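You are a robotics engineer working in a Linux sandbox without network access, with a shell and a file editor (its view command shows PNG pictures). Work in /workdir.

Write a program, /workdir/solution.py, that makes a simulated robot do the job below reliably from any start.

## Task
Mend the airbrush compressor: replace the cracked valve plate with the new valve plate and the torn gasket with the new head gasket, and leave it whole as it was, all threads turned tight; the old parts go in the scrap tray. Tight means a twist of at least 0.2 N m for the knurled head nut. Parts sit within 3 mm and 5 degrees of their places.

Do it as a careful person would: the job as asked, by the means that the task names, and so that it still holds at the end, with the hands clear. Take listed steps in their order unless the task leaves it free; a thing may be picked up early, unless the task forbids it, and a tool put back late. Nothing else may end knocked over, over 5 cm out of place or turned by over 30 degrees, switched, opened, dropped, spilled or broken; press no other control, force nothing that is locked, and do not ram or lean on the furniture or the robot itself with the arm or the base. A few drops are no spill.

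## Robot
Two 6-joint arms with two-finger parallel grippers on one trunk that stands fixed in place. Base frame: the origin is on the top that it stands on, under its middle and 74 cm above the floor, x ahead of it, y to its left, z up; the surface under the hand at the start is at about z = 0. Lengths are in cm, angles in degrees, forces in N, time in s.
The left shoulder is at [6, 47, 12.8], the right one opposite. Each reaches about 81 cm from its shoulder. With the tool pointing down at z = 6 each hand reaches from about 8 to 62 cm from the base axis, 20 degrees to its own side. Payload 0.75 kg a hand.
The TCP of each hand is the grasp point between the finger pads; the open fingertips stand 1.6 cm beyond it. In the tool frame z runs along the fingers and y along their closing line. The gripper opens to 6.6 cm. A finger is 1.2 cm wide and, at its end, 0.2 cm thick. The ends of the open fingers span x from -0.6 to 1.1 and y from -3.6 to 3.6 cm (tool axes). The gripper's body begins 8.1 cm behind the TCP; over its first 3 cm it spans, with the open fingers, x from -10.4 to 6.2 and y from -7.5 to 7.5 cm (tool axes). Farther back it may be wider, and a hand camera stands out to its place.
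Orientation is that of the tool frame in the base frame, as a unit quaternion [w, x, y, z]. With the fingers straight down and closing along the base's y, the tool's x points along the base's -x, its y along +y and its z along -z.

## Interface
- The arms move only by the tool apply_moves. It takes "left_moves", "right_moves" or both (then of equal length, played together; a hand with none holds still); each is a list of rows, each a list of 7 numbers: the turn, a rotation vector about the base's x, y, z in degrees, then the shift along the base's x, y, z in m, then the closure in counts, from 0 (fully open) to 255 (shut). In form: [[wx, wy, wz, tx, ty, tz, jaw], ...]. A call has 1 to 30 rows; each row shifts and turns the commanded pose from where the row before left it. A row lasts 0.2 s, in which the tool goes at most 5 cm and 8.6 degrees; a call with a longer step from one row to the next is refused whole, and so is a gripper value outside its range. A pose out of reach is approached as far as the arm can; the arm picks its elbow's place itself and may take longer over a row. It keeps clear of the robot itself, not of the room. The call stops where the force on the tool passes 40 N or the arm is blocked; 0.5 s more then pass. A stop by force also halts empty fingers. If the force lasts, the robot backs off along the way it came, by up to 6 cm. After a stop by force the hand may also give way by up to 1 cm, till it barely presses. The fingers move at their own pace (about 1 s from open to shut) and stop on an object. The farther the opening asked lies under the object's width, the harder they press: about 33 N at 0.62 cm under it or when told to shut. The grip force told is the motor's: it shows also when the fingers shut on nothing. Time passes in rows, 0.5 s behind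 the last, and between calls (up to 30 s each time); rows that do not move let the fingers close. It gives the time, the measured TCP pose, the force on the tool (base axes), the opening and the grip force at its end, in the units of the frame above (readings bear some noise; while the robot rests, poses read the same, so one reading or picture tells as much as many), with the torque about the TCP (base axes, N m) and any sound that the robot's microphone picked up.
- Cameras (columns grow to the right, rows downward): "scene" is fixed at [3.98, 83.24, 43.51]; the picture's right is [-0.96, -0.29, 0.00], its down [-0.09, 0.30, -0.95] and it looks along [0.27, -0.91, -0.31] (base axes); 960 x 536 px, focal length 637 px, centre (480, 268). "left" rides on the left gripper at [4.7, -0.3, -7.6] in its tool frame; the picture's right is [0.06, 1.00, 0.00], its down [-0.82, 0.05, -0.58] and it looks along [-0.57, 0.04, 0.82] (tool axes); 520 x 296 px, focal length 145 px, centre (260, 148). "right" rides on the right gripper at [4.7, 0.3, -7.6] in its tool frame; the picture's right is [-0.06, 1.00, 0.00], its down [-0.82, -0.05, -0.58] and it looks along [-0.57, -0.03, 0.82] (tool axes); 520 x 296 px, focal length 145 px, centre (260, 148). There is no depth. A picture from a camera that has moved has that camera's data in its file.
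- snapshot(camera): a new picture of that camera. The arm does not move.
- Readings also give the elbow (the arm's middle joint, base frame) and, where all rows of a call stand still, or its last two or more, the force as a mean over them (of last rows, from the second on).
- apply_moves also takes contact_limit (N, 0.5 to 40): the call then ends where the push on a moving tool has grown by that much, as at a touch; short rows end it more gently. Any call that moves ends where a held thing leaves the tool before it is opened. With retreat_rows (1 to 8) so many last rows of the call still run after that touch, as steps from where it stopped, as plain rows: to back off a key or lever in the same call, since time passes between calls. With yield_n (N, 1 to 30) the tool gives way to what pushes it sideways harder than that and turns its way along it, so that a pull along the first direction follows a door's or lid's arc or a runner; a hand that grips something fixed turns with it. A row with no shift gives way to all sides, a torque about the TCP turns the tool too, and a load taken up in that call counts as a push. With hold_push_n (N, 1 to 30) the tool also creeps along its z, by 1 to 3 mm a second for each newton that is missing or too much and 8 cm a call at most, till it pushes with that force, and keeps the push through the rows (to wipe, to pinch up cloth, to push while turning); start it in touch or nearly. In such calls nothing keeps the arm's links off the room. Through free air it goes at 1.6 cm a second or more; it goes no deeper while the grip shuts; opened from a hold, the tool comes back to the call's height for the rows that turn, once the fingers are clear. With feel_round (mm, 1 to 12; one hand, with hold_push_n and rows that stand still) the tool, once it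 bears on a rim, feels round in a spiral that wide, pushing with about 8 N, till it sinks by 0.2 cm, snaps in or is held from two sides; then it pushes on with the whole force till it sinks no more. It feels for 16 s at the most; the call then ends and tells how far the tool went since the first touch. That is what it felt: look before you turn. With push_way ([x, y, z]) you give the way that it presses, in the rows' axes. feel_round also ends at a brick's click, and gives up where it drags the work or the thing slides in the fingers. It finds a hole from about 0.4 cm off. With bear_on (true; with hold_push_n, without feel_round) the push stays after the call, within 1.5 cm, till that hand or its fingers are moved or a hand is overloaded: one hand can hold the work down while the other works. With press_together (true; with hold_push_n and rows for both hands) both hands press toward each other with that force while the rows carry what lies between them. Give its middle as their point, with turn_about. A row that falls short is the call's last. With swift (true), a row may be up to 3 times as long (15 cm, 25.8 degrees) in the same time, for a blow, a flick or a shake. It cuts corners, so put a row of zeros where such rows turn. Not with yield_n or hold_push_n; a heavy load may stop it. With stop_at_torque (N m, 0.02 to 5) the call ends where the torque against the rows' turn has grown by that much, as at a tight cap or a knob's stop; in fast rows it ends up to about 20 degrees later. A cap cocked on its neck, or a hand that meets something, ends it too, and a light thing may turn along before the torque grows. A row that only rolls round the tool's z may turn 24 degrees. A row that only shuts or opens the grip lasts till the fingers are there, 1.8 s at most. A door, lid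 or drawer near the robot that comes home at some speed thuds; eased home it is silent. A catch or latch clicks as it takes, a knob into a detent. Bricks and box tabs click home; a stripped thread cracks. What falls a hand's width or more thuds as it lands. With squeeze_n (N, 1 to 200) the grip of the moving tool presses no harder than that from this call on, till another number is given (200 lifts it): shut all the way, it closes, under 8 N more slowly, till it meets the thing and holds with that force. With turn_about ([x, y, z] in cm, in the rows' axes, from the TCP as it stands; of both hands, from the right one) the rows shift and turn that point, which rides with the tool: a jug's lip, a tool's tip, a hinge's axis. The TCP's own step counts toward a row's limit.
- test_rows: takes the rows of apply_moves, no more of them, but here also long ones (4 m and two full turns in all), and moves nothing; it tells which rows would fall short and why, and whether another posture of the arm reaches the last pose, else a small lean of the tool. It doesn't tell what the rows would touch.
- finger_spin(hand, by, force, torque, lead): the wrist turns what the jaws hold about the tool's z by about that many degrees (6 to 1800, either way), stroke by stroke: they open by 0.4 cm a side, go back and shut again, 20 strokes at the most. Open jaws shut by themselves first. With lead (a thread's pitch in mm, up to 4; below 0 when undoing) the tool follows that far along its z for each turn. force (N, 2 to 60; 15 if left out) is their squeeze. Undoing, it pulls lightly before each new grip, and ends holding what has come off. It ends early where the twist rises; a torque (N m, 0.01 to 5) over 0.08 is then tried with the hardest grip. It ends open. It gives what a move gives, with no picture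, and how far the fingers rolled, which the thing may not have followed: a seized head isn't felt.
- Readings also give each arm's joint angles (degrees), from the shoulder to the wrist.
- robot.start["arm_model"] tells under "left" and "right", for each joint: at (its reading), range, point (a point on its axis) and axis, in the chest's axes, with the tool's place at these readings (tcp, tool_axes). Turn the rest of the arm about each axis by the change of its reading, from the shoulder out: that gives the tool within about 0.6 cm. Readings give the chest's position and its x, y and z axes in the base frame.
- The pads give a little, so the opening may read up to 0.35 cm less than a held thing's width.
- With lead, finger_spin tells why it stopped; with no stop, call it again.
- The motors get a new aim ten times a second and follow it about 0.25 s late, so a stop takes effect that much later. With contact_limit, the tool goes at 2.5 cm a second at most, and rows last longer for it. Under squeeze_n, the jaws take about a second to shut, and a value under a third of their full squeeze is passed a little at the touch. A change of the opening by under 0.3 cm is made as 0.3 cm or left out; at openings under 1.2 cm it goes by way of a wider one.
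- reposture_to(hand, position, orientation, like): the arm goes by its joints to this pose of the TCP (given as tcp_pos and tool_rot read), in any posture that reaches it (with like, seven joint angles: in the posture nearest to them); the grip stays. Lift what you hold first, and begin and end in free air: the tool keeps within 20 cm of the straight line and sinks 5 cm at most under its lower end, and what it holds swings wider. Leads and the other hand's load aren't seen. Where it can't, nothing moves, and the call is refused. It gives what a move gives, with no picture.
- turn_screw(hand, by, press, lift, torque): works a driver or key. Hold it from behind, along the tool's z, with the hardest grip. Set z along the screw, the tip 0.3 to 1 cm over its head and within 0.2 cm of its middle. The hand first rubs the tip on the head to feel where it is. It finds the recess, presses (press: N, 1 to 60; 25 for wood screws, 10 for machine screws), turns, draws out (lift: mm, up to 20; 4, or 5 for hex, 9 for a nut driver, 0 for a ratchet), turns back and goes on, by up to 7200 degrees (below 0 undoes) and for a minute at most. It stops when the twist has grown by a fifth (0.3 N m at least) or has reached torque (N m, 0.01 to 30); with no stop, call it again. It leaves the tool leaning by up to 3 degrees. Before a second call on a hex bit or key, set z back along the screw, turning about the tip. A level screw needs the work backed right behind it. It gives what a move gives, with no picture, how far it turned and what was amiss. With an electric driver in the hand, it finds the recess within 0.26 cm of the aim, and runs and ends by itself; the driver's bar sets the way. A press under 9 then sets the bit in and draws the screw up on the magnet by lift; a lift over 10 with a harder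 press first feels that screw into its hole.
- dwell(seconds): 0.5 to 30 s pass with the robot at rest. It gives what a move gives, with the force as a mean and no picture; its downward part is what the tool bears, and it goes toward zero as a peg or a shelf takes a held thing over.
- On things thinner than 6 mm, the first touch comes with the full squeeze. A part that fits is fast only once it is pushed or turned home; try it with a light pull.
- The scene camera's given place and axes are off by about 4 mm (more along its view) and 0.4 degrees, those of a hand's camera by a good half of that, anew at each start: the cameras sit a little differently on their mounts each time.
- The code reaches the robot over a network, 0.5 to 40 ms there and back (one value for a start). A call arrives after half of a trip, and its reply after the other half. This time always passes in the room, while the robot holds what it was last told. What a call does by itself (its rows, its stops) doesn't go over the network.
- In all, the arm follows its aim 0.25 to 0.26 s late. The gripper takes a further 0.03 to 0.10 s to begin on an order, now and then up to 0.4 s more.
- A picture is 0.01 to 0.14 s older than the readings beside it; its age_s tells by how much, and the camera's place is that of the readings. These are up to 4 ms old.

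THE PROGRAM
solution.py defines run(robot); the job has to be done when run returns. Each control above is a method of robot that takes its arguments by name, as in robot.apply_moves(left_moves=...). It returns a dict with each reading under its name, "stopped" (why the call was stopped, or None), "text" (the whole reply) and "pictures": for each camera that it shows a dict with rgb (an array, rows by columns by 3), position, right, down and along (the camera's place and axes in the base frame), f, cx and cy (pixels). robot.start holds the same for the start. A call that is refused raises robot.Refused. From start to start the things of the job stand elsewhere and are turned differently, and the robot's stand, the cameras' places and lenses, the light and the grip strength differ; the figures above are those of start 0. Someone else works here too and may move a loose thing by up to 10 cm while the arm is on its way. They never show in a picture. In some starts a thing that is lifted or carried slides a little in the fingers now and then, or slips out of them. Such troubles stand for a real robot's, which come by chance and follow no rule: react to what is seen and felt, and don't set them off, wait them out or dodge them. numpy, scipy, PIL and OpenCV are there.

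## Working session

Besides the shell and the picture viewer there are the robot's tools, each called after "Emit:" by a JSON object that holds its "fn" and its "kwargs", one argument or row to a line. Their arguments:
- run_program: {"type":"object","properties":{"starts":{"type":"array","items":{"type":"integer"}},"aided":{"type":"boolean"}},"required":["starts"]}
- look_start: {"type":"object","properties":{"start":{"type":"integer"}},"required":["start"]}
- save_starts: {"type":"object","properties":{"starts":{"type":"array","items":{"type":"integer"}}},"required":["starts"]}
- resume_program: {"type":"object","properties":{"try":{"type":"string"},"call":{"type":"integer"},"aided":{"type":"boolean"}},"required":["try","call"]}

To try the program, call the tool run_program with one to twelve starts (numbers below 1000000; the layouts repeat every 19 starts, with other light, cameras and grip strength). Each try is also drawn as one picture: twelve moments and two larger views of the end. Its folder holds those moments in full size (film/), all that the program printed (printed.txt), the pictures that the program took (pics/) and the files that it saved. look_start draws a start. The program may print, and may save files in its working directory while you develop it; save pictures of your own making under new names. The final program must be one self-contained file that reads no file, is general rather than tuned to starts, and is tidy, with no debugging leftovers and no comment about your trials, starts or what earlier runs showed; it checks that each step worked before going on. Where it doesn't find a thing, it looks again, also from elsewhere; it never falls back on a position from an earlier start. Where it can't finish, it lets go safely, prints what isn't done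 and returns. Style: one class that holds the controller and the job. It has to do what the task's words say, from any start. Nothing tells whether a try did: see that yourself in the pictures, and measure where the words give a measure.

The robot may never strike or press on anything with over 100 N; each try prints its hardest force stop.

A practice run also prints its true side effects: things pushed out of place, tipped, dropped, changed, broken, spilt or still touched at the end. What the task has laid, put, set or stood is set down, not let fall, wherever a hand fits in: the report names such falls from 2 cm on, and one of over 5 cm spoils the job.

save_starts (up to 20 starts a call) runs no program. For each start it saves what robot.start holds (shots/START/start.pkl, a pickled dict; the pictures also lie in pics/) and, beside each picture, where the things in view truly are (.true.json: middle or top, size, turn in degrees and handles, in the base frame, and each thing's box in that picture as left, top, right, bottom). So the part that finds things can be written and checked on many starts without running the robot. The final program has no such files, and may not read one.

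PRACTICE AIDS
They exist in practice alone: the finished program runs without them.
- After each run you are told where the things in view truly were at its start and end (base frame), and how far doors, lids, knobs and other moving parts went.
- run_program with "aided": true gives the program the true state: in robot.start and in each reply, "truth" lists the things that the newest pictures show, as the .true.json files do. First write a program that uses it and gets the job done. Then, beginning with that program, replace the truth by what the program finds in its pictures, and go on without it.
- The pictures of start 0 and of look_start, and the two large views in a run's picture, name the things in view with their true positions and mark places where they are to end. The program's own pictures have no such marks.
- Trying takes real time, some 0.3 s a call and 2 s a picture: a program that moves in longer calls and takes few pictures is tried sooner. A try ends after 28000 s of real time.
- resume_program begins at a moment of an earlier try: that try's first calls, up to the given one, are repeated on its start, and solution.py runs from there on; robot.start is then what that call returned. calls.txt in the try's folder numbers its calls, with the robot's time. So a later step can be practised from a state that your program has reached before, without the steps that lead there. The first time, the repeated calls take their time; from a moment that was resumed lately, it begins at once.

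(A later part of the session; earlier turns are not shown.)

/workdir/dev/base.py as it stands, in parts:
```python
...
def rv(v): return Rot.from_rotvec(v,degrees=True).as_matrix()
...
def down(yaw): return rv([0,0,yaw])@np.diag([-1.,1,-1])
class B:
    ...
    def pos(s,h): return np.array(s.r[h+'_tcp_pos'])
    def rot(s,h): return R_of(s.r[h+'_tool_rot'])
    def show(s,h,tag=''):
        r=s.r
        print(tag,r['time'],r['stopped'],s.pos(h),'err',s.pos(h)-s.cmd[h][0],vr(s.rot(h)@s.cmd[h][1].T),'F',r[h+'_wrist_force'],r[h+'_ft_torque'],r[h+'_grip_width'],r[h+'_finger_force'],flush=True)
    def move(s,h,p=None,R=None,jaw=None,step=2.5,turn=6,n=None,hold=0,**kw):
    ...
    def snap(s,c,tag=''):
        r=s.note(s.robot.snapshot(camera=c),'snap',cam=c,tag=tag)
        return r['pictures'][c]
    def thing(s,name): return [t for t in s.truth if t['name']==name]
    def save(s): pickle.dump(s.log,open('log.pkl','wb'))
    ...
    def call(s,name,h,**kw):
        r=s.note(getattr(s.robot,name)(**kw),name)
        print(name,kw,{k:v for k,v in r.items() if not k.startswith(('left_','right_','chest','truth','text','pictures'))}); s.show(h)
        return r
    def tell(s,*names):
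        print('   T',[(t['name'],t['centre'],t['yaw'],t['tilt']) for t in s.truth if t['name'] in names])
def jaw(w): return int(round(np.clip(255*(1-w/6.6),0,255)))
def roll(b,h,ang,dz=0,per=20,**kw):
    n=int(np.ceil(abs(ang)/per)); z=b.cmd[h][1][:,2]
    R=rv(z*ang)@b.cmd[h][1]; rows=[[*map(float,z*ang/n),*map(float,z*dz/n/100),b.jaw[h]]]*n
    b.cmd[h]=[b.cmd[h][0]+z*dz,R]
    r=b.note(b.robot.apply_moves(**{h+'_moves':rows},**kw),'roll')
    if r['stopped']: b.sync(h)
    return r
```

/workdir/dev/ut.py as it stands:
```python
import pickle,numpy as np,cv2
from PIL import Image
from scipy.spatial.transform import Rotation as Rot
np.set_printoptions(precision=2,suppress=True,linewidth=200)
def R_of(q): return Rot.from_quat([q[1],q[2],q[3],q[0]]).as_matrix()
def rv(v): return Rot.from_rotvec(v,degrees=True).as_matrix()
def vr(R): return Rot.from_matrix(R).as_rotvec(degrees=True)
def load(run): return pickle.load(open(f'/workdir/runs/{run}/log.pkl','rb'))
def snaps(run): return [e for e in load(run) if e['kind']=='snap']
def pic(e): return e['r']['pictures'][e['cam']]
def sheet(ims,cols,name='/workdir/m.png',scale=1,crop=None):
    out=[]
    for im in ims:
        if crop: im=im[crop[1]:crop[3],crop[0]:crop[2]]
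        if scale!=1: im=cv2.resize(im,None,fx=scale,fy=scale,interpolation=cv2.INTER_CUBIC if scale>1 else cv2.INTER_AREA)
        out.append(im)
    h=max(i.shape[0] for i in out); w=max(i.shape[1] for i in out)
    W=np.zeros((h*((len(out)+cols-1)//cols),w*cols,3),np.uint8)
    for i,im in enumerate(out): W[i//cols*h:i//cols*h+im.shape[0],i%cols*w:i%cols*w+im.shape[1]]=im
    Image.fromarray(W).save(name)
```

```bash
cd /workdir/dev; cat > kin.py <<'E'
import numpy as np
from scipy.spatial.transform import Rotation as Rot
class Kin:
    def __init__(s,m,chest):
        k=[0,1,3,4,5,6]; s.k=k
        s.q0=np.radians(np.array(m['at'])[k]); s.P=np.array(m['point'])[k]+chest; s.A=np.array(m['axis'])[k]; s.A/=np.linalg.norm(s.A,axis=1)[:,None]
        s.T0=np.eye(4); U,_,V=np.linalg.svd(np.array(m['tool_axes']).T); s.T0[:3,:3]=U@V; s.T0[:3,3]=np.array(m['tcp'])+chest
    def fk(s,q):
        T=np.eye(4); J=np.zeros((6,6)); PP=[]
        for i in range(6):
            a=T[:3,:3]@s.A[i]; p=T[:3,:3]@s.P[i]+T[:3,3]; J[3:,i]=a; PP.append(p)
            R=Rot.from_rotvec(s.A[i]*(q[i]-s.q0[i])).as_matrix(); M=np.eye(4); M[:3,:3]=R; M[:3,3]=s.P[i]-R@s.P[i]; T=T@M
        T=T@s.T0
        J[:3]=np.cross(J[3:].T,T[:3,3]-np.array(PP)).T
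        return T,J
    def ik(s,p,R,q):
        q=q.copy()
        for i in range(30):
            T,J=s.fk(q); e=np.r_[p-T[:3,3],Rot.from_matrix(R@T[:3,:3].T).as_rotvec()]
            q+=np.clip(np.linalg.solve(J,e),-.3,.3)
            if abs(e).max()<1e-6: break
        return q
E
cat > a2.py <<'E'
from ut import *; from kin import *
import sys
st=pickle.load(open('../shots/0/start.pkl','rb'))
K=Kin(st['arm_model']['left'],np.array(st['chest position']))
h='left'
prev=None
for run in sys.argv[1:]:
  for e in load(run):
    if e['kind']!='move' or e['hand']!=h: continue
    r=e['r']; qr=np.radians(np.array(r[h+'_joint angles'])[K.k])
    T,J=K.fk(qr)
    q=K.ik(np.array(r[h+'_tcp_pos']),R_of(r[h+'_tool_rot']),qr); qc=K.ik(*e['cmd'][h],qr)
    J[:3]/=100; tau=-J.T@np.r_[r[h+'_wrist_force'],r[h+'_ft_torque']]
    if prev is not None: print('dqc',np.degrees(qc-prev[1]),'dq',np.degrees(q-prev[0]),'qc-q',np.degrees(qc-q),'tau',tau)
    prev=q,qc
print(T[:3,3]-r[h+'_tcp_pos'])
E
python3 a2.py 003_start0 004_start0
```

```text
dqc [ -0.     5.76  23.57  -0.   -29.33   0.02] dq [ -0.37   4.13  24.41  -0.07 -29.24  -0.88] qc-q [ 0.82  0.31  1.08 -1.08 -2.68  0.91] tau [-0.04  0.58  0.99 -0.06  0.23 -0.04]
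dqc [ -0.     5.98   5.41  -0.   -11.39   0.01] dq [ -0.06   5.42   5.67   0.12 -11.09  -0.3 ] qc-q [ 0.87  0.87  0.81 -1.2  -2.98  1.22] tau [ 0.09  0.72  0.96  0.03  0.16 -0.02]
dqc [-0.  0. -0. -0.  0. -0.] dq [-0.01  0.07  0.18  0.02 -0.36  0.05] qc-q [ 0.88  0.8   0.64 -1.22 -2.62  1.16] tau [ 0.05  0.91  1.23 -0.    0.22 -0.03]
dqc [ 0.   -5.98 -5.41  0.   11.39 -0.01] dq [-0.02 -4.53 -4.63  0.15 10.71 -0.24] qc-q [ 0.9  -0.64 -0.14 -1.37 -1.94  1.39] tau [-0.   -1.28 -1.38 -0.03 -0.07  0.  ]
dqc [ -8.7   14.27 -17.68  -0.     3.41  -8.71] dq [ -7.99  13.28 -17.54  -0.25   3.73  -7.56] qc-q [ 0.18  0.35 -0.28 -1.12 -2.27  0.25] tau [-0.01 -0.53 -2.29 -0.12 -1.23 -0.12]
dqc [-0.  0. -0.  0.  0. -0.] dq [-0.01  0.08 -0.15 -0.    0.07 -0.01] qc-q [ 0.2   0.27 -0.13 -1.12 -2.34  0.26] tau [ 0.15 -0.58 -2.42 -0.01 -1.29 -0.09]
dqc [-0.    4.84  4.98 -0.   -9.81  0.01] dq [-0.18  4.65  4.11 -0.09 -9.52 -0.53] qc-q [ 0.38  0.45  0.73 -1.04 -2.63  0.8 ] tau [-0.19  1.    1.16 -0.16  0.29 -0.09]
dqc [ 0. -0.  0. -0. -0.  0.] dq [-0.03  0.02  0.06  0.   -0.08 -0.03] qc-q [ 0.41  0.43  0.67 -1.04 -2.55  0.83] tau [-0.28  0.9   0.84 -0.23  0.09 -0.1 ]
dqc [ 0.   -4.84 -4.98  0.    9.81 -0.01] dq [ 0.05 -3.65 -4.12  0.04  9.46 -0.08] qc-q [ 0.35 -0.76 -0.18 -1.07 -2.21  0.9 ] tau [-0.25 -1.35 -1.15 -0.16 -0.06  0.01]
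dqc [  0.    -4.21 -25.69   0.    29.9   -0.02] dq [ -0.02  -3.73 -26.76  -0.05  30.02   0.18] qc-q [ 0.37 -1.24  0.89 -1.02 -2.33  0.69] tau [-0.41 -0.62 -1.63 -0.2  -0.8   0.1 ]
dqc [ 30.88  33.57 -52.32   0.01  18.76  18.87] dq [ 30.5   33.87 -54.56   0.44  19.56  19.55] qc-q [ 0.75 -1.54  3.13 -1.46 -3.13  0.01] tau [ 0.07 -0.9  -1.92  0.09 -2.16  0.05]
dqc [ -0.    -5.93  18.66   0.   -12.73   0.01] dq [ -0.02  -5.58  20.04   0.04 -13.45   0.07] qc-q [ 0.78 -1.89  1.74 -1.49 -2.41 -0.06] tau [0.37 0.63 2.97 0.09 2.83 0.02]
dqc [ -0.01   5.94 -18.67   0.03  12.74  45.  ] dq [  0.15   3.01 -14.55  -0.22   9.51  44.66] qc-q [ 0.62  1.03 -2.38 -1.24  0.82  0.28] tau [ 0.02 -1.   -2.09 -0.03 -2.1   0.11]
dqc [  0.    -5.94  18.66   0.   -12.73  -0.  ] dq [  0.03  -3.78  16.12  -0.03 -11.16   0.14] qc-q [ 0.59 -1.13  0.17 -1.2  -0.74  0.14] tau [0.02 1.02 3.27 0.02 2.84 0.06]
dqc [ -0.01   5.9  -18.59   0.03  12.68  45.01] dq [  0.17   3.61 -16.    -0.59  10.91  45.  ] qc-q [ 0.41  1.16 -2.43 -0.58  1.02  0.15] tau [ 0.22 -1.21 -2.16  0.05 -2.05  0.1 ]
dqc [  0.    -5.92  18.63  -0.   -12.71  -0.01] dq [  0.11  -3.74  16.26  -0.1  -11.85   0.07] qc-q [ 0.3  -1.02 -0.06 -0.48  0.17  0.07] tau [-0.05  0.6   2.91 -0.09  2.72  0.09]
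dqc [ -0.     5.86 -18.51   0.01  12.62  45.01] dq [  0.4    4.3  -17.25  -1.23  12.44  44.71] qc-q [-0.1   0.54 -1.32  0.76  0.35  0.37] tau [ 0.44 -1.08 -2.47  0.09 -2.57  0.13]
dqc [  0.    -5.89  18.57  -0.   -12.68  -0.01] dq [ -0.03  -4.43  17.47   0.09 -12.2    0.25] qc-q [-0.07 -0.91 -0.22  0.67 -0.12  0.12] tau [-0.    0.62  2.97  0.01  2.79  0.1 ]
dqc [   0.02    0.05   -0.08   -0.08    0.07 -135.  ] dq [  -0.33    0.14   -1.81    1.75    2.35 -134.41] qc-q [ 0.29 -1.    1.5  -1.16 -2.4  -0.47] tau [-0.2  -0.52 -1.68 -0.09 -1.53 -0.05]
dqc [-1.99  3.37 -5.86 -0.    2.49 -1.99] dq [-2.12  3.34 -5.91  0.06  2.6  -2.05] qc-q [ 0.42 -0.97  1.54 -1.22 -2.51 -0.41] tau [ 0.15 -1.06 -2.19  0.12 -1.89 -0.07]
dqc [ 1.99 -3.37  5.86  0.   -2.49  1.99] dq [ 1.86 -1.98  5.07  0.01 -2.55  1.23] qc-q [ 0.55 -2.36  2.34 -1.23 -2.45  0.35] tau [-0.06  1.27  3.24  0.01  2.76  0.06]
dqc [ 2.06 -2.77  4.69  0.   -1.91  2.07] dq [ 2.09 -2.84  4.67  0.06 -1.99  2.06] qc-q [ 0.53 -2.3   2.35 -1.29 -2.38  0.35] tau [0.09 1.05 3.07 0.11 2.51 0.09]
dqc [-2.06  2.77 -4.69 -0.    1.91 -2.07] dq [-1.85  0.98 -3.09 -0.02  1.68 -1.24] qc-q [ 0.31 -0.5   0.76 -1.28 -2.14 -0.47] tau [-0.22 -1.64 -3.18 -0.09 -2.36 -0.07]
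dqc [-1.1  -5.21  8.71 -0.   -3.5  -1.1 ] dq [-0.99 -3.73  7.61  0.03 -3.29 -1.22] qc-q [ 0.2  -1.97  1.85 -1.31 -2.35 -0.36] tau [ 0.05  0.91  2.98 -0.04  2.34 -0.07]
dqc [ 1.1   5.21 -8.71  0.    3.5   1.1 ] dq [ 0.69  4.19 -8.26 -0.04  3.49  0.51] qc-q [ 0.61 -0.96  1.4  -1.26 -2.34  0.23] tau [-0.18 -1.55 -3.13  0.02 -2.4   0.08]
dqc [  1.03   6.82 -12.04  -0.     5.22   1.03] dq [  0.98   7.46 -13.36  -0.06   5.78   1.17] qc-q [ 0.66 -1.59  2.71 -1.2  -2.9   0.09] tau [ 0.24 -1.91 -3.02  0.13 -2.63  0.04]
dqc [-1.03 -6.82 12.04  0.   -5.22 -1.03] dq [-0.72 -5.8  11.96  0.06 -5.47 -0.66] qc-q [ 0.35 -2.61  2.79 -1.25 -2.65 -0.28] tau [-0.17  0.92  3.04 -0.07  2.76 -0.12]
dqc [ 0.    2.01 -7.45 -0.    5.45 -0.  ] dq [-0.04  0.59 -6.38  0.04  5.1  -0.17] qc-q [ 0.38 -1.19  1.72 -1.29 -2.3  -0.12] tau [-0.17 -1.12 -2.64 -0.04 -2.44 -0.03]
dqc [-0.   -2.01  7.45  0.   -5.45  0.  ] dq [ 0.01 -1.21  7.47 -0.02 -5.45  0.14] qc-q [ 0.37 -1.99  1.7  -1.27 -2.3  -0.25] tau [ 0.05  1.17  3.26  0.01  2.8  -0.05]
dqc [ 0.  0. -0.  0.  0.  0.] dq [-0.02 -0.22  0.34 -0.02 -0.23 -0.03] qc-q [ 0.39 -1.77  1.36 -1.25 -2.06 -0.22] tau [ 0.03  0.52  2.1  -0.04  1.99 -0.01]
dqc [ 0. -0.  0. -0. -0.  0.] dq [-0.05 -0.05  0.1  -0.   -0.05 -0.05] qc-q [ 0.44 -1.72  1.26 -1.25 -2.01 -0.17] tau [-0.3   0.35  1.9  -0.16  1.87 -0.06]
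dqc [-0.  0. -0. -0.  0. -0.] dq [ 0.01  0.01 -0.06 -0.12  0.06 -0.01] qc-q [ 0.43 -1.73  1.31 -1.13 -2.07 -0.16] tau [-0.44  0.42  1.83 -0.23  1.73 -0.05]
dqc [ 0. -0.  0.  0.  0.  0.] dq [ 0.01 -0.16  0.48 -0.   -0.32  0.  ] qc-q [ 0.42 -1.57  0.83 -1.13 -1.76 -0.16] tau [-0.01  0.75  2.83 -0.06  2.56 -0.02]
dqc [-3.25 -3.94  7.66  0.56 -1.15 -5.14] dq [-3.08 -4.66  6.88  0.51 -0.83 -5.07] qc-q [ 0.25 -0.85  1.61 -1.08 -2.08 -0.23] tau [-0.06  1.14  1.47 -0.03  0.72 -0.06]
dqc [ 0.31 -0.78  1.51 -1.16 -1.96 -0.14] dq [-0.08  0.01  0.94 -0.88 -1.33 -0.6 ] qc-q [ 0.65 -1.64  2.19 -1.35 -2.71  0.24] tau [ 0.15  0.68  1.97 -0.02  1.46 -0.04]
dqc [ 0.4  -0.79  0.54 -0.3  -0.6   0.43] dq [ 0.34 -0.18  0.79 -0.48 -0.91  0.08] qc-q [ 0.71 -2.25  1.94 -1.17 -2.39  0.59] tau [0.18 0.74 2.5  0.03 1.95 0.11]
dqc [ 0.07 -0.6  -0.27  0.18  0.33  0.33] dq [ 0.07 -0.56 -0.23 -0.05  0.22  0.07] qc-q [ 0.71 -2.28  1.9  -0.95 -2.28  0.85] tau [0.29 0.44 2.43 0.18 2.09 0.1 ]
dqc [-0.01 -0.06  0.    0.23  0.08  0.26] dq [-0.03 -0.25  0.27  0.46 -0.18  0.47] qc-q [ 0.72 -2.1   1.63 -1.18 -2.02  0.64] tau [-0.19  0.24  1.98 -0.05  1.82  0.1 ]
dqc [ 0.   -0.69  6.54 -0.2  -5.67 -0.15] dq [ 0.06 -1.17  7.2  -0.   -6.03  0.15] qc-q [ 0.67 -1.62  0.97 -1.37 -1.66  0.34] tau [-0.22  0.43  2.95 -0.08  2.41  0.06]
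dqc [-0.06  0.51 -0.68 -0.2   0.34 -0.43] dq [ 0.11  0.05 -0.13 -0.54  0.47 -0.09] qc-q [ 0.49 -1.16  0.42 -1.04 -1.79  0.01] tau [ 0.09 -1.51 -1.99  0.   -0.91  0.  ]
dqc [-0.17  0.46 -0.56  0.33 -0.13 -0.32] dq [-0.02 -0.   -0.28  0.52 -0.23 -0.22] qc-q [ 0.34 -0.7   0.14 -1.23 -1.69 -0.09] tau [ 0.29 -0.9  -2.11  0.15 -1.4  -0.06]
dqc [-0.15  0.47 -0.3  -0.2   0.12 -0.1 ] dq [ 0.05 -0.02 -0.09 -0.13 -0.11  0.03] qc-q [ 0.15 -0.21 -0.07 -1.29 -1.46 -0.22] tau [-0.17 -0.45 -1.92 -0.14 -1.47 -0.07]
dqc [-0.19  0.5  -0.23 -0.07  0.24 -0.13] dq [-0.17  0.38 -0.19 -0.09  0.16 -0.18] qc-q [ 0.12 -0.09 -0.11 -1.27 -1.38 -0.18] tau [-0.1  -0.96 -2.76 -0.09 -1.92 -0.08]
dqc [-0.02  0.12 -0.04  0.02  0.08  0.05] dq [-0.09  0.51 -0.59  0.05  0.65 -0.09] qc-q [ 0.19 -0.49  0.45 -1.3  -1.95 -0.04] tau [-0.27 -1.28 -3.06 -0.03 -2.03 -0.08]
dqc [ 0.07 -0.39  0.56 -0.03 -0.58  0.15] dq [-0.01 -0.18  0.29 -0.03 -0.45 -0.01] qc-q [ 0.27 -0.7   0.72 -1.3  -2.08  0.12] tau [ 0.19 -0.22 -0.83  0.05 -0.67 -0.04]
dqc [ 0.  0. -0. -0.  0. -0.] dq [ 0.14  0.    0.02  0.02  0.2  -0.01] qc-q [ 0.13 -0.7   0.7  -1.32 -2.29  0.13] tau [-0.68  2.16  1.59 -0.32  0.07 -0.15]
dqc [ -0.05   5.74 -23.18   1.59  19.96  68.03] dq [  0.12   3.61 -21.12   0.16  17.07  68.2 ] qc-q [-0.04  1.42 -1.36  0.1   0.61 -0.03] tau [ 0.08 -1.24 -2.74  0.09 -2.33  0.1 ]
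[-0.01 -0.02  0.01]
```

```bash
cd /workdir; cat > dev/e5.py <<'E'
def run(robot):
    b=B(robot)
    try: go(b)
    finally: b.save()
def go(b):
    h='left'; st=b.robot.start
    K=Kin(st['arm_model'][h],np.array(st['chest position']))
    b.move('right',[30,-40,33])
    R=down(-100); p=np.array([29,5,24.])
    b.move(h,p,R)
    q=Rot.from_matrix(R).as_quat()
    r=b.call('reposture_to',h,hand=h,position=list(map(float,p)),orientation=[float(q[3]),*map(float,q[:3])])
    qm=lambda: K.ik(b.pos(h),b.rot(h),np.radians(np.array(b.r[h+'_joint angles'])[K.k]))
    qc=K.ik(p,R,qm()); q0=qc.copy()
    print('off',np.degrees(qc-qm()))
    for k,stp in enumerate([.15]*10+[-.15]*20+[.15]*14+[0]*3+[-2,0,0,2,0,0,.5,-.5,.5,-.5,1,-1,1,-1]):
        qc=qc+np.radians(stp)*np.array([1,1,-1,1,1,1])
        T,_=K.fk(qc); r=b.move(h,T[:3,3],T[:3,:3])
        print('%.2f'%np.degrees(qc-q0)[0],np.degrees(qm()-q0)*[1,1,-1,1,1,1],r[h+'_wrist_force'],r[h+'_ft_torque'])
E
cat dev/base.py dev/kin.py dev/e5.py > solution.py
```

```text
(no output)
```

Emit:
{"fn": "run_program", "kwargs": {
  "starts": [0]
}}

```text
start 0: the program ran to its end; ended at 53 s after 64 calls; force stops 0; side effects: none; picture: runs/006_start0/film.png
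truly, at the start (base frame, cm): airbrush compressor middle [27.9, 3.1, 9.5], turned -106.0 degrees; valve plate middle [28.7, 27.9, 2.0], turned -94.0 degrees; head gasket middle [38.3, 27.3, 1.9], turned -94.0 degrees; cylinder head middle [29.3, 2.7, 14.2], turned -106.0 degrees; head cover middle [29.3, 2.7, 15.9], turned -106.0 degrees; spacer sleeve middle [30.2, 5.6, 16.9], turned -106.0 degrees; spacer sleeve middle [28.5, -0.3, 16.9], turned -106.0 degrees; knurled head nut middle [30.2, 5.6, 18.1], turned -106.0 degrees; knurled head nut middle [28.5, -0.3, 18.1], turned -106.0 degrees; cracked valve plate middle [29.3, 2.7, 12.2], turned -106.0 degrees; torn gasket middle [29.3, 2.7, 12.8], turned -106.0 degrees; scrap tray inside top [35.2, -29.5, 0.4], turned -111.0 degrees; spares board middle [33.5, 27.6, 0.8], turned -94.0 degrees; scrap tray middle [35.2, -29.5, 1.3], turned -111.0 degrees; compressor leaflet middle [62.6, 0.0, 13.3], turned -90.0 degrees
truly, at the end (base frame, cm): airbrush compressor middle [27.9, 3.1, 9.5], turned -106.0 degrees; valve plate middle [28.7, 27.9, 2.0], turned -94.0 degrees; head gasket middle [38.3, 27.3, 1.9], turned -94.0 degrees; cylinder head middle [29.3, 2.7, 14.2], turned -106.0 degrees; head cover middle [29.3, 2.7, 15.9], turned -106.0 degrees; spacer sleeve middle [30.2, 5.6, 16.9], turned -106.0 degrees; spacer sleeve middle [28.5, -0.3, 16.9], turned -106.0 degrees; knurled head nut middle [30.2, 5.6, 18.1], turned -106.0 degrees; knurled head nut middle [28.5, -0.3, 18.1], turned -106.0 degrees; cracked valve plate middle [29.3, 2.7, 12.2], turned -106.0 degrees; torn gasket middle [29.3, 2.7, 12.8], turned -106.0 degrees; scrap tray inside top [35.2, -29.5, 0.4], turned -111.0 degrees; spares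 board middle [33.5, 27.6, 0.8], turned -94.0 degrees; polishing cloth middle [33.8, -52.4, 1.7], its own corners [[34.6, -53.3, 0.1], [39.1, -43.9, 0.1], [36.4, -45.2, 3.4], [26.4, -65.6, 0.1]], 26% lying open; scrap tray middle [35.2, -29.5, 1.3], turned -111.0 degrees; compressor leaflet middle [62.6, 0.0, 13.3], turned -90.0 degrees
.06, 0.02, 0.09]
-1.35 [-1.43  0.26 -1.89 -1.42 -1.45 -1.37] [5.6, -8.5, 2.7] [0.07, -0.01, 0.02]
-1.20 [-1.43  0.24 -1.91 -1.42 -1.44 -1.37] [3.5, -4.9, -0.2] [-0.02, -0.05, -0.05]
-1.05 [-1.44  0.35 -1.76 -1.05 -1.35 -1.31] [6.1, -7.4, 3.2] [0.04, -0.06, -0.07]
-0.90 [-1.3   0.39 -1.68 -1.05 -1.31 -1.17] [4.7, -7.4, 1.5] [0.02, -0.02, -0.09]
-0.75 [-1.13  0.28 -1.84 -0.83 -0.81 -0.96] [-2.5, 5.8, -3.7] [-0.03, -0.07, -0.08]
-0.60 [-0.81  0.28 -1.78 -0.82 -0.75 -0.63] [-2.4, 5.3, -3.4] [-0.02, -0.03, -0.1]
-0.45 [-0.63  0.27 -1.75 -0.7  -0.72 -0.43] [-2.7, 4.5, -2.4] [0.02, -0.07, -0.04]
-0.30 [-0.5   0.22 -1.31 -0.36 -0.3  -0.39] [-5.0, 9.1, -4.9] [-0.06, -0.1, -0.06]
-0.15 [-0.41  0.37 -0.85 -0.35  0.01 -0.3 ] [-3.2, 7.4, -3.5] [0.0, -0.03, -0.07]
0.00 [-0.21  0.33 -0.92 -0.37 -0.13 -0.11] [-1.6, 4.3, -1.7] [0.1, -0.02, -0.09]
0.15 [-0.01  0.57 -0.77 -0.3   0.11  0.02] [-2.2, 4.5, -1.6] [0.06, -0.04, -0.09]
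0.30 [ 0.13  1.07 -0.14  0.4   0.7   0.24] [-3.6, 6.4, -3.3] [0.08, -0.06, 0.01]
0.45 [ 0.15  1.07 -0.13  0.38  0.59  0.26] [-2.6, 6.9, -2.5] [0.08, -0.05, -0.06]
0.60 [0.34 1.19 0.01 0.33 0.39 0.44] [0.7, 0.3, 0.6] [0.03, -0.1, -0.08]
0.60 [0.37 1.27 0.13 0.41 0.77 0.48] [-2.7, 6.8, -2.9] [-0.04, -0.09, -0.09]
0.60 [0.38 1.25 0.11 0.41 0.76 0.49] [-2.3, 3.1, -1.2] [-0.03, -0.09, -0.09]
0.60 [0.38 1.28 0.15 0.41 0.77 0.5 ] [-1.8, 4.0, -1.6] [0.01, -0.06, -0.05]
-1.40 [-1.52  0.59 -1.21 -1.17 -1.02 -1.17] [6.2, -11.6, 4.3] [0.06, 0.08, 0.05]
-1.40 [-1.56  0.58 -1.22 -1.17 -1.03 -1.21] [5.9, -10.9, 4.4] [0.06, 0.06, 0.07]
-1.40 [-1.57  0.56 -1.26 -1.17 -1.04 -1.22] [5.5, -10.2, 4.7] [0.05, 0.08, 0.09]
0.60 [ 0.59  0.97 -0.56  0.29  0.4  -0.06] [-4.6, 8.9, -4.4] [-0.02, -0.1, -0.05]
0.60 [ 0.59  1.   -0.48  0.29  0.44  0.11] [-4.3, 10.4, -5.0] [-0.05, -0.08, -0.09]
0.60 [ 0.6   1.03 -0.44  0.29  0.46  0.11] [-5.4, 9.2, -5.1] [-0.03, -0.08, -0.07]
1.10 [ 0.85  1.35 -0.21  0.98  0.71  0.84] [-3.1, 7.4, -3.4] [0.01, -0.08, -0.07]
0.60 [ 0.88  1.41 -0.1   0.75  0.8   0.98] [-4.2, 7.4, -3.7] [-0.05, 0.05, 0.07]
1.10 [ 0.86  1.42 -0.08  0.98  0.75  1.02] [-1.7, 5.0, -1.6] [0.05, -0.02, -0.08]
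0.60 [0.87 1.5  0.05 0.87 0.83 1.  ] [-0.5, 0.3, 0.6] [0.02, 0.08, 0.08]
1.60 [1.42 1.85 0.04 1.41 1.17 1.35] [-5.5, 9.9, -4.5] [-0.02, -0.07, -0.1]
0.60 [0.86 2.15 0.39 0.68 0.79 0.78] [4.6, -9.5, 5.4] [0.05, 0.08, 0.02]
1.60 [1.29 2.05 0.52 1.53 1.43 1.41] [-4.3, 10.1, -4.4] [-0.06, -0.09, -0.08]
0.60 [0.84 2.36 0.97 0.8  1.14 0.96] [3.6, -7.2, 3.9] [0.05, 0.08, 0.05]
```

```bash
cd /workdir; cat runs/006_start0/printed.txt | cut -c1-150
```

```text
reposture_to {'hand': 'left', 'position': [29.0, 5.0, 24.0], 'orientation': [0.0, 0.766044443118978, 0.6427876096865394, 0.0]} {'stopped': None, 'time
 7.7 None [29.2   4.96 23.17] err [ 0.2  -0.04 -0.83] [0.72 0.75 0.59] F [3.3, -4.9, 3.1] [0.04, 0.09, -0.01] 6.6 0.0
off [ 0.32 -0.83 -0.27 -0.32  0.11 -0.35]
0.15 [-0.16  0.84 -0.28  0.09 -0.09  0.37] [1.3, -1.6, 2.6] [-0.04, 0.06, 0.01]
0.30 [-0.06  0.8  -0.41  0.21 -0.2   0.33] [0.6, -0.3, 1.2] [-0.04, -0.07, 0.04]
0.45 [ 0.23  0.95 -0.24  0.24  0.52  0.31] [-3.3, 7.2, -2.8] [-0.06, -0.11, -0.01]
0.60 [ 0.42  0.96 -0.33  0.24  0.41  0.25] [-3.2, 6.1, -1.9] [-0.01, -0.03, -0.04]
0.75 [ 0.53  1.25 -0.33  0.74  0.73  0.47] [-4.7, 10.0, -4.7] [-0.04, -0.06, -0.07]
0.90 [ 0.6   1.43 -0.03  0.74  0.85  0.54] [-2.9, 7.5, -2.0] [0.08, -0.04, -0.09]
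1.05 [ 0.77  1.44 -0.03  0.84  0.7   0.73] [-2.3, 3.3, -0.9] [0.07, -0.02, -0.05]
1.20 [0.91 1.68 0.15 0.94 1.08 0.9 ] [-3.6, 8.4, -4.0] [-0.04, -0.1, -0.09]
1.35 [1.22 1.71 0.19 0.96 1.09 1.21] [-1.5, 3.9, -0.4] [0.06, -0.02, -0.1]
1.50 [1.28 2.07 0.73 1.44 1.75 1.39] [-4.1, 10.7, -5.0] [-0.05, -0.1, -0.1]
1.35 [1.26 2.11 0.8  1.32 1.81 1.34] [-3.7, 7.2, -3.2] [0.02, 0.07, -0.03]
1.20 [1.26 2.26 1.22 1.3  1.96 1.34] [-5.1, 9.9, -5.2] [-0.09, 0.02, 0.03]
1.05 [1.26 2.19 1.12 1.13 1.74 1.3 ] [-3.0, 5.7, -2.3] [0.06, 0.05, 0.08]
0.90 [1.13 2.14 0.41 1.02 0.63 1.3 ] [3.4, -8.9, 4.1] [0.06, 0.07, 0.08]
0.75 [1.   2.15 0.45 1.02 0.66 1.16] [2.2, -5.0, 1.0] [-0.09, 0.01, 0.06]
0.60 [0.75 2.15 0.17 0.54 0.49 0.89] [5.3, -9.0, 3.6] [0.04, 0.05, 0.06]
0.45 [0.79 2.12 0.15 0.4  0.4  0.81] [5.1, -9.3, 3.2] [0.04, 0.11, 0.08]
0.30 [0.53 2.09 0.08 0.39 0.37 0.55] [4.5, -8.4, 1.8] [-0.07, 0.0, 0.1]
0.15 [0.25 2.13 0.15 0.52 0.5  0.3 ] [2.9, -7.3, 1.5] [-0.06, 0.01, 0.08]
0.00 [ 0.27  2.09  0.12 -0.11  0.39  0.18] [3.1, -8.5, 2.6] [-0.08, 0.03, 0.08]
-0.15 [ 0.12  1.62 -0.45 -0.09 -0.17  0.12] [6.0, -12.1, 4.3] [0.05, 0.06, 0.08]
-0.30 [-0.06  1.53 -0.59 -0.09 -0.23 -0.06] [3.5, -6.7, 0.9] [-0.09, -0.02, 0.07]
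-0.45 [-0.1   1.46 -0.67 -0.58 -0.26 -0.2 ] [4.3, -9.3, 2.7] [0.0, 0.07, 0.06]
-0.60 [-0.26  1.01 -1.01 -0.58 -0.74 -0.28] [6.1, -11.9, 4.5] [0.1, 0.03, 0.1]
-0.75 [-0.47  0.94 -1.12 -0.59 -0.79 -0.5 ] [3.2, -8.6, 1.8] [-0.01, 0.01, 0.09]
-0.90 [-0.74  0.98 -1.   -0.94 -0.65 -0.75] [4.1, -8.1, 2.4] [-0.09, 0.03, 0.07]
-1.05 [-0.85  0.99 -0.95 -1.06 -0.58 -0.97] [5.3, -9.8, 3.5] [-0.01, 0.08, 0.07]
-1.20 [-1.16  0.66 -1.33 -1.03 -1.11 -1.19] [5.8, -10.2, 4.3] [0.05, 0.0, 0.11]
-1.35 [-1.23  0.43 -1.56 -1.42 -1.28 -1.17] [5.8, -11.1, 3.8] [0.02, 0.07, 0.08]
-1.50 [-1.43  0.33 -1.76 -1.42 -1.38 -1.37] [5.3, -10.3, 4.1] [0.06, 0.02, 0.09]
-1.35 [-1.43  0.26 -1.89 -1.42 -1.45 -1.37] [5.6, -8.5, 2.7] [0.07, -0.01, 0.02]
-1.20 [-1.43  0.24 -1.91 -1.42 -1.44 -1.37] [3.5, -4.9, -0.2] [-0.02, -0.05, -0.05]
-1.05 [-1.44  0.35 -1.76 -1.05 -1.35 -1.31] [6.1, -7.4, 3.2] [0.04, -0.06, -0.07]
-0.90 [-1.3   0.39 -1.68 -1.05 -1.31 -1.17] [4.7, -7.4, 1.5] [0.02, -0.02, -0.09]
-0.75 [-1.13  0.28 -1.84 -0.83 -0.81 -0.96] [-2.5, 5.8, -3.7] [-0.03, -0.07, -0.08]
-0.60 [-0.81  0.28 -1.78 -0.82 -0.75 -0.63] [-2.4, 5.3, -3.4] [-0.02, -0.03, -0.1]
-0.45 [-0.63  0.27 -1.75 -0.7  -0.72 -0.43] [-2.7, 4.5, -2.4] [0.02, -0.07, -0.04]
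-0.30 [-0.5   0.22 -1.31 -0.36 -0.3  -0.39] [-5.0, 9.1, -4.9] [-0.06, -0.1, -0.06]
-0.15 [-0.41  0.37 -0.85 -0.35  0.01 -0.3 ] [-3.2, 7.4, -3.5] [0.0, -0.03, -0.07]
0.00 [-0.21  0.33 -0.92 -0.37 -0.13 -0.11] [-1.6, 4.3, -1.7] [0.1, -0.02, -0.09]
0.15 [-0.01  0.57 -0.77 -0.3   0.11  0.02] [-2.2, 4.5, -1.6] [0.06, -0.04, -0.09]
0.30 [ 0.13  1.07 -0.14  0.4   0.7   0.24] [-3.6, 6.4, -3.3] [0.08, -0.06, 0.01]
0.45 [ 0.15  1.07 -0.13  0.38  0.59  0.26] [-2.6, 6.9, -2.5] [0.08, -0.05, -0.06]
0.60 [0.34 1.19 0.01 0.33 0.39 0.44] [0.7, 0.3, 0.6] [0.03, -0.1, -0.08]
0.60 [0.37 1.27 0.13 0.41 0.77 0.48] [-2.7, 6.8, -2.9] [-0.04, -0.09, -0.09]
0.60 [0.38 1.25 0.11 0.41 0.76 0.49] [-2.3, 3.1, -1.2] [-0.03, -0.09, -0.09]
0.60 [0.38 1.28 0.15 0.41 0.77 0.5 ] [-1.8, 4.0, -1.6] [0.01, -0.06, -0.05]
-1.40 [-1.52  0.59 -1.21 -1.17 -1.02 -1.17] [6.2, -11.6, 4.3] [0.06, 0.08, 0.05]
-1.40 [-1.56  0.58 -1.22 -1.17 -1.03 -1.21] [5.9, -10.9, 4.4] [0.06, 0.06, 0.07]
-1.40 [-1.57  0.56 -1.26 -1.17 -1.04 -1.22] [5.5, -10.2, 4.7] [0.05, 0.08, 0.09]
0.60 [ 0.59  0.97 -0.56  0.29  0.4  -0.06] [-4.6, 8.9, -4.4] [-0.02, -0.1, -0.05]
0.60 [ 0.59  1.   -0.48  0.29  0.44  0.11] [-4.3, 10.4, -5.0] [-0.05, -0.08, -0.09]
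0.60 [ 0.6   1.03 -0.44  0.29  0.46  0.11] [-5.4, 9.2, -5.1] [-0.03, -0.08, -0.07]
1.10 [ 0.85  1.35 -0.21  0.98  0.71  0.84] [-3.1, 7.4, -3.4] [0.01, -0.08, -0.07]
0.60 [ 0.88  1.41 -0.1   0.75  0.8   0.98] [-4.2, 7.4, -3.7] [-0.05, 0.05, 0.07]
1.10 [ 0.86  1.42 -0.08  0.98  0.75  1.02] [-1.7, 5.0, -1.6] [0.05, -0.02, -0.08]
0.60 [0.87 1.5  0.05 0.87 0.83 1.  ] [-0.5, 0.3, 0.6] [0.02, 0.08, 0.08]
1.60 [1.42 1.85 0.04 1.41 1.17 1.35] [-5.5, 9.9, -4.5] [-0.02, -0.07, -0.1]
0.60 [0.86 2.15 0.39 0.68 0.79 0.78] [4.6, -9.5, 5.4] [0.05, 0.08, 0.02]
1.60 [1.29 2.05 0.52 1.53 1.43 1.41] [-4.3, 10.1, -4.4] [-0.06, -0.09, -0.08]
0.60 [0.84 2.36 0.97 0.8  1.14 0.96] [3.6, -7.2, 3.9] [0.05, 0.08, 0.05]
```

```bash
cd /workdir; sed -n '2,200p' dev/trk.py > dev/trk_in.py; cat > dev/e6.py <<'E'
def run(robot):
    b=B(robot)
    try: go(b)
    finally: b.save()
dp=np.array([.3,.3,-.4]); dR=rv([2,1.8,-2])
def j7(b,h): return b.r[h+'_joint angles'][6]
def views(b,h,c,yaw,tag):
    for dy,z,off in ((0,22,[0,0,0]),(90,22,[0,0,0]),(90,20,[4,0,0])):
        b.go(h,np.array([c[0],c[1],z if off[0]==0 else 23])+dp+off,dR@down(yaw+dy)) if 0 else b.move(h,np.array([c[0],c[1],23])+dp+np.array(off)*[-1,1,1],dR@down(yaw+dy))
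        b.snap(h,tag)
    b.snap('scene',tag)
def park(b,h,xy,z,R,w):
    p=b.pos(h); b.move(h,[*b.cmd[h][0][:2],23]); b.snap(h,'held'); b.move(h,[*xy,23],R); b.move(h,[*xy,z+2]); b.go(h,np.array([*xy,z]),R); b.show(h,'park'); b.move(h,jaw=jaw(w)); b.snap(h,'parked'); b.move(h,[*xy,z+4]);b.snap(h,'parked'); b.move(h,[*xy,23.5])
def go(b):
    h='left'
    b.move('right',[30,-40,33])
    cov=b.thing('head cover')[0]; c=np.array(cov['centre']); yaw=cov['yaw']
    nuts=[np.array(t['centre']) for t in b.thing('knurled head nut')]
    R=dR@down(yaw); Rp=dR@down(-90)
    for k,n in enumerate(nuts):
        b.move(h,np.array([n[0],n[1],22])+dp,R,jaw=jaw(4.2))
        b.go(h,np.array([n[0],n[1],19.1])+dp,R); b.show(h); b.snap(h,'nut')
        tot=0
        while tot<360*17:
            roll(b,h,j7(b,h)+165)
            b.move(h,jaw=255,squeeze_n=20)
            roll(b,h,-330,dz=-330/3600); tot+=330
            b.show(h,tot); print([t['centre'] for t in b.thing('knurled head nut')],b.thing('airbrush compressor')[0]['centre'])
            if tot>360*11:
                b.snap(h,'undo'); z0=b.pos(h)[2]; c0=b.cmd[h][0].copy()
                b.move(h,c0+[0,0,.8]); b.show(h,'pull'); b.tell('knurled head nut')
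                if b.pos(h)[2]-z0>.5: break
                b.move(h,c0)
            b.move(h,jaw=jaw(3.8))
        park(b,h,[14+5*k,16],1.4,Rp,4)
    views(b,h,c,yaw,'sleeves')
E
cat dev/base.py dev/e6.py > solution.py
```

```text
(no output)
```

Emit:
{"fn": "run_program", "kwargs": {
  "starts": [0],
  "aided": true
}}

```text
start 0: the program ran to its end; ended at 325 s after 168 calls; force stops 1, the hardest at 55 N; side effects: none; picture: runs/007_start0/film.png
truly, at the start (base frame, cm): airbrush compressor middle [27.9, 3.1, 9.5], turned -106.0 degrees; valve plate middle [28.7, 27.9, 2.0], turned -94.0 degrees; head gasket middle [38.3, 27.3, 1.9], turned -94.0 degrees; cylinder head middle [29.3, 2.7, 14.2], turned -106.0 degrees; head cover middle [29.3, 2.7, 15.9], turned -106.0 degrees; spacer sleeve middle [30.2, 5.6, 16.9], turned -106.0 degrees; spacer sleeve middle [28.5, -0.3, 16.9], turned -106.0 degrees; knurled head nut middle [30.2, 5.6, 18.1], turned -106.0 degrees; knurled head nut middle [28.5, -0.3, 18.1], turned -106.0 degrees; cracked valve plate middle [29.3, 2.7, 12.2], turned -106.0 degrees; torn gasket middle [29.3, 2.7, 12.8], turned -106.0 degrees; scrap tray inside top [35.2, -29.5, 0.4], turned -111.0 degrees; spares board middle [33.5, 27.6, 0.8], turned -94.0 degrees; scrap tray middle [35.2, -29.5, 1.3], turned -111.0 degrees; compressor leaflet middle [62.6, 0.0, 13.3], turned -90.0 degrees
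truly, at the end (base frame, cm): airbrush compressor middle [27.9, 3.1, 9.5], turned -106.0 degrees; valve plate middle [28.7, 27.9, 2.0], turned -94.0 degrees; head gasket middle [38.3, 27.3, 1.9], turned -94.0 degrees; cylinder head middle [29.3, 2.7, 14.2], turned -106.0 degrees; head cover middle [29.3, 2.7, 15.9], turned -106.0 degrees; spacer sleeve middle [28.5, -0.3, 16.9], turned -106.0 degrees; knurled head nut middle [30.2, 5.7, 18.7], turned 84.0 degrees; knurled head nut middle [28.5, -0.3, 18.1], turned -106.0 degrees; cracked valve plate middle [29.3, 2.7, 12.2], turned -106.0 degrees; torn gasket middle [29.3, 2.7, 12.8], turned -106.0 degrees; scrap tray inside top [35.2, -29.5, 0.4], turned -111.0 degrees; spares board middle [33.5, 27.6, 0.8], turned -94.0 degrees; compressor leaflet middle [62.6, 0.0, 13.3], turned -90.0 degrees; polishing cloth middle [33.8, -52.4, 1.7], its own corners [[34.6, -53.3, 0.1], [39.1, -43.9, 0.1], [36.4, -45.2, 3.4], [26.4, -65.6, 0.1]], 26% lying open; scrap tray middle [35.2, -29.5, 1.3], turned -111.0 degrees
18.7], [28.5, -0.3, 18.1]] [27.9, 3.1, 9.5]
990 199.1 None [35.57  5.36 26.01] err [52.32 34.56 51.39] [-1.25  1.09 50.56] F [-5.2, 7.2, -4.0] [-0.04, -0.01, -0.11] 0.0 25.6
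[[30.2, 5.7, 18.7], [28.5, -0.3, 18.1]] [27.9, 3.1, 9.5]
1320 208.4 None [35.56  5.43 26.09] err [52.31 34.62 51.37] [-1.83  1.35 60.7 ] F [1.2, -1.1, 1.9] [0.07, 0.03, -0.06] 0.01 0.0
[[30.2, 5.7, 18.7], [28.5, -0.3, 18.1]] [27.9, 3.1, 9.5]
1650 219.6 None [35.66  5.59 26.24] err [52.42 34.78 51.43] [-1.9   1.69 60.32] F [-6.9, 9.8, -7.5] [-0.06, -0.03, -0.11] 0.03 0.0
[[30.2, 5.7, 18.7], [28.5, -0.3, 18.1]] [27.9, 3.1, 9.5]
1980 229.2 None [35.57  5.77 26.14] err [52.33 34.95 51.24] [-2.09  2.04 70.48] F [-6.2, 9.6, -7.0] [-0.1, -0.01, -0.11] 0.0 25.8
[[30.2, 5.7, 18.7], [28.5, -0.3, 18.1]] [27.9, 3.1, 9.5]
2310 240.8 None [35.84  5.78 26.47] err [52.61 34.96 51.48] [-2.6   1.92 70.3 ] F [0.8, 0.1, 1.1] [-0.01, 0.01, -0.1] 0.0 0.0
[[30.2, 5.7, 18.7], [28.5, -0.3, 18.1]] [27.9, 3.1, 9.5]
2640 249.6 None [35.26  5.73 26.57] err [52.03 34.9  51.49] [ -5.04   5.19 177.92] F [-2.8, 3.6, -0.2] [0.0, -0.06, -0.07] 0.01 0.1
[[30.2, 5.7, 18.7], [28.5, -0.3, 18.1]] [27.9, 3.1, 9.5]
2970 258.7 None [35.56  5.98 26.32] err [52.33 35.15 51.15] [ -8.55   6.69 177.79] F [-6.7, 9.1, -5.7] [-0.05, 0.0, -0.11] 0.03 0.2
[[30.2, 5.7, 18.7], [28.5, -0.3, 18.1]] [27.9, 3.1, 9.5]
3300 270.2 None [35.63  5.96 26.69] err [52.41 35.12 51.43] [ -8.73   7.04 177.61] F [-5.8, 9.6, -7.0] [-0.09, -0.04, -0.06] 0.0 25.8
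[[30.2, 5.7, 18.7], [28.5, -0.3, 18.1]] [27.9, 3.1, 9.5]
3630 280.3 None [35.48  6.2  26.66] err [52.26 35.36 51.3 ] [   8.6    -6.53 -171.49] F [-0.6, 2.3, -1.2] [0.06, 0.06, -0.07] 0.0 23.7
[[30.2, 5.7, 18.7], [28.5, -0.3, 18.1]] [27.9, 3.1, 9.5]
3960 291.5 None [35.59  6.09 26.4 ] err [52.37 35.24 50.95] [   7.97   -6.63 -171.75] F [-4.4, 7.8, -5.6] [-0.06, -0.01, -0.12] 0.0 0.1
[[30.2, 5.7, 18.7], [28.5, -0.3, 18.1]] [27.9, 3.1, 9.5]
4290 303.1 None [35.46  6.15 27.02] err [52.25 35.3  51.48] [   8.14   -7.   -172.  ] F [-6.5, 10.4, -6.2] [-0.06, -0.03, -0.09] 0.01 0.2
[[30.2, 5.7, 18.7], [28.5, -0.3, 18.1]] [27.9, 3.1, 9.5]
pull 303.8 None [35.47  6.11 28.08] err [52.26 35.26 51.74] [   8.59   -7.77 -171.52] F [-4.2, 6.0, -3.2] [-0.07, 0.0, -0.06] 0.01 0.2
   T [('knurled head nut', [30.2, 5.7, 18.7], 84.0, 0), ('knurled head nut', [28.5, -0.3, 18.1], -106.0, 0)]
park 315.8 None [42.86 24.15  6.25] err [200.35  66.36  40.  ] [ 0.3   1.31 39.1 ] F [6.3, -4.4, -0.6] [0.07, -0.02, -0.02] 0.01 0.0
```

```bash
cd /workdir; cat runs/007_start0/printed.txt | sed -e "s/'airbrush compressor'/C/; s/'knurled head nut'/N/g" | cut -c1-150 | sed -n 18,52p
```

```text
2970 106.2 None [30.55  5.84 20.72] err [-0.31  0.18  0.56] [ 1.55 -0.26 -0.96] F [-3.7, 4.3, -3.3] [-0.13, -0.07, -0.11] 2.42 19.3
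[[30.2, 5.7, 18.9], [28.5, -0.3, 18.1]] [27.9, 3.1, 9.5]
3300 117.4 None [30.8   6.12 20.99] err [-0.06  0.46  0.73] [ 2.1  -0.1  -0.38] F [-4.3, 9.5, -4.3] [-0.02, -0.08, -0.06] 0.0 21.6
[[30.2, 5.6, 18.7], [28.5, -0.3, 18.1]] [27.9, 3.1, 9.5]
3630 130.1 None [30.86  6.29 21.17] err [-0.    0.63  0.82] [ 1.96 -0.29 -0.35] F [-4.4, 8.7, -3.4] [-0.09, 0.02, -0.05] 0.0 0.1
[[30.2, 5.6, 18.7], [28.5, -0.3, 18.1]] [27.9, 3.1, 9.5]
3960 142.2 None [30.87  6.19 21.27] err [0.01 0.53 0.83] [ 2.05 -0.35 -0.23] F [-3.5, 7.2, -3.7] [0.0, 0.06, -0.1] 0.0 25.8
[[30.2, 5.6, 18.7], [28.5, -0.3, 18.1]] [27.9, 3.1, 9.5]
4290 154.3 None [30.72  6.12 21.47] err [-0.14  0.46  0.94] [ 2.12 -0.26 -0.38] F [-5.0, 10.2, -4.2] [-0.08, -0.02, -0.04] 0.01 0.0
[[30.2, 5.6, 18.7], [28.5, -0.3, 18.1]] [27.9, 3.1, 9.5]
pull 155.1 None [30.75  6.11 22.2 ] err [-0.11  0.45  0.87] [ 2.19 -0.17 -0.22] F [-5.0, 9.5, -4.8] [-0.03, -0.06, -0.06] 0.01 0.1
   T [(N, [30.2, 5.6, 18.7], 63.0, 0), (N, [28.5, -0.3, 18.1], -106.0, 0)]
STOP stopped in row 5 (left hand): the force on the tool passed its limit at 55 N (the readings are from after the stop); the commanded pose is now th
park 163.4 None [30.19  6.71 20.7 ] err [113.03 -64.94 135.3 ] [-0.48  0.44 13.86] F [3.5, -8.0, 6.9] [0.05, 0.0, 0.03] 0.01 0.2
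 175.3 None [35.54  4.23 25.09] err [52.28 33.44 50.74] [ 0.91  0.22 20.38] F [5.9, -9.0, 2.6] [0.04, 0.09, -0.09] 4.3 0.1
330 181.9 None [35.61  4.97 26.05] err [52.35 34.18 51.61] [-0.07  0.26 30.65] F [-6.1, 9.7, -5.5] [-0.07, -0.04, -0.12] 0.01 0.1
[[30.2, 5.7, 18.7], [28.5, -0.3, 18.1]] [27.9, 3.1, 9.5]
660 190.1 None [35.61  5.22 26.09] err [52.36 34.42 51.56] [-0.73  0.84 40.68] F [-4.1, 7.1, -3.5] [-0.05, -0.01, -0.09] 0.0 25.6
[[30.2, 5.7, 18.7], [28.5, -0.3, 18.1]] [27.9, 3.1, 9.5]
990 199.1 None [35.57  5.36 26.01] err [52.32 34.56 51.39] [-1.25  1.09 50.56] F [-5.2, 7.2, -4.0] [-0.04, -0.01, -0.11] 0.0 25.6
[[30.2, 5.7, 18.7], [28.5, -0.3, 18.1]] [27.9, 3.1, 9.5]
1320 208.4 None [35.56  5.43 26.09] err [52.31 34.62 51.37] [-1.83  1.35 60.7 ] F [1.2, -1.1, 1.9] [0.07, 0.03, -0.06] 0.01 0.0
[[30.2, 5.7, 18.7], [28.5, -0.3, 18.1]] [27.9, 3.1, 9.5]
1650 219.6 None [35.66  5.59 26.24] err [52.42 34.78 51.43] [-1.9   1.69 60.32] F [-6.9, 9.8, -7.5] [-0.06, -0.03, -0.11] 0.03 0.0
[[30.2, 5.7, 18.7], [28.5, -0.3, 18.1]] [27.9, 3.1, 9.5]
1980 229.2 None [35.57  5.77 26.14] err [52.33 34.95 51.24] [-2.09  2.04 70.48] F [-6.2, 9.6, -7.0] [-0.1, -0.01, -0.11] 0.0 25.8
[[30.2, 5.7, 18.7], [28.5, -0.3, 18.1]] [27.9, 3.1, 9.5]
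2310 240.8 None [35.84  5.78 26.47] err [52.61 34.96 51.48] [-2.6   1.92 70.3 ] F [0.8, 0.1, 1.1] [-0.01, 0.01, -0.1] 0.0 0.0
[[30.2, 5.7, 18.7], [28.5, -0.3, 18.1]] [27.9, 3.1, 9.5]
2640 249.6 None [35.26  5.73 26.57] err [52.03 34.9  51.49] [ -5.04   5.19 177.92] F [-2.8, 3.6, -0.2] [0.0, -0.06, -0.07] 0.01 0.1
[[30.2, 5.7, 18.7], [28.5, -0.3, 18.1]] [27.9, 3.1, 9.5]
2970 258.7 None [35.56  5.98 26.32] err [52.33 35.15 51.15] [ -8.55   6.69 177.79] F [-6.7, 9.1, -5.7] [-0.05, 0.0, -0.11] 0.03 0.2
[[30.2, 5.7, 18.7], [28.5, -0.3, 18.1]] [27.9, 3.1, 9.5]
3300 270.2 None [35.63  5.96 26.69] err [52.41 35.12 51.43] [ -8.73   7.04 177.61] F [-5.8, 9.6, -7.0] [-0.09, -0.04, -0.06] 0.0 25.8
[[30.2, 5.7, 18.7], [28.5, -0.3, 18.1]] [27.9, 3.1, 9.5]
```

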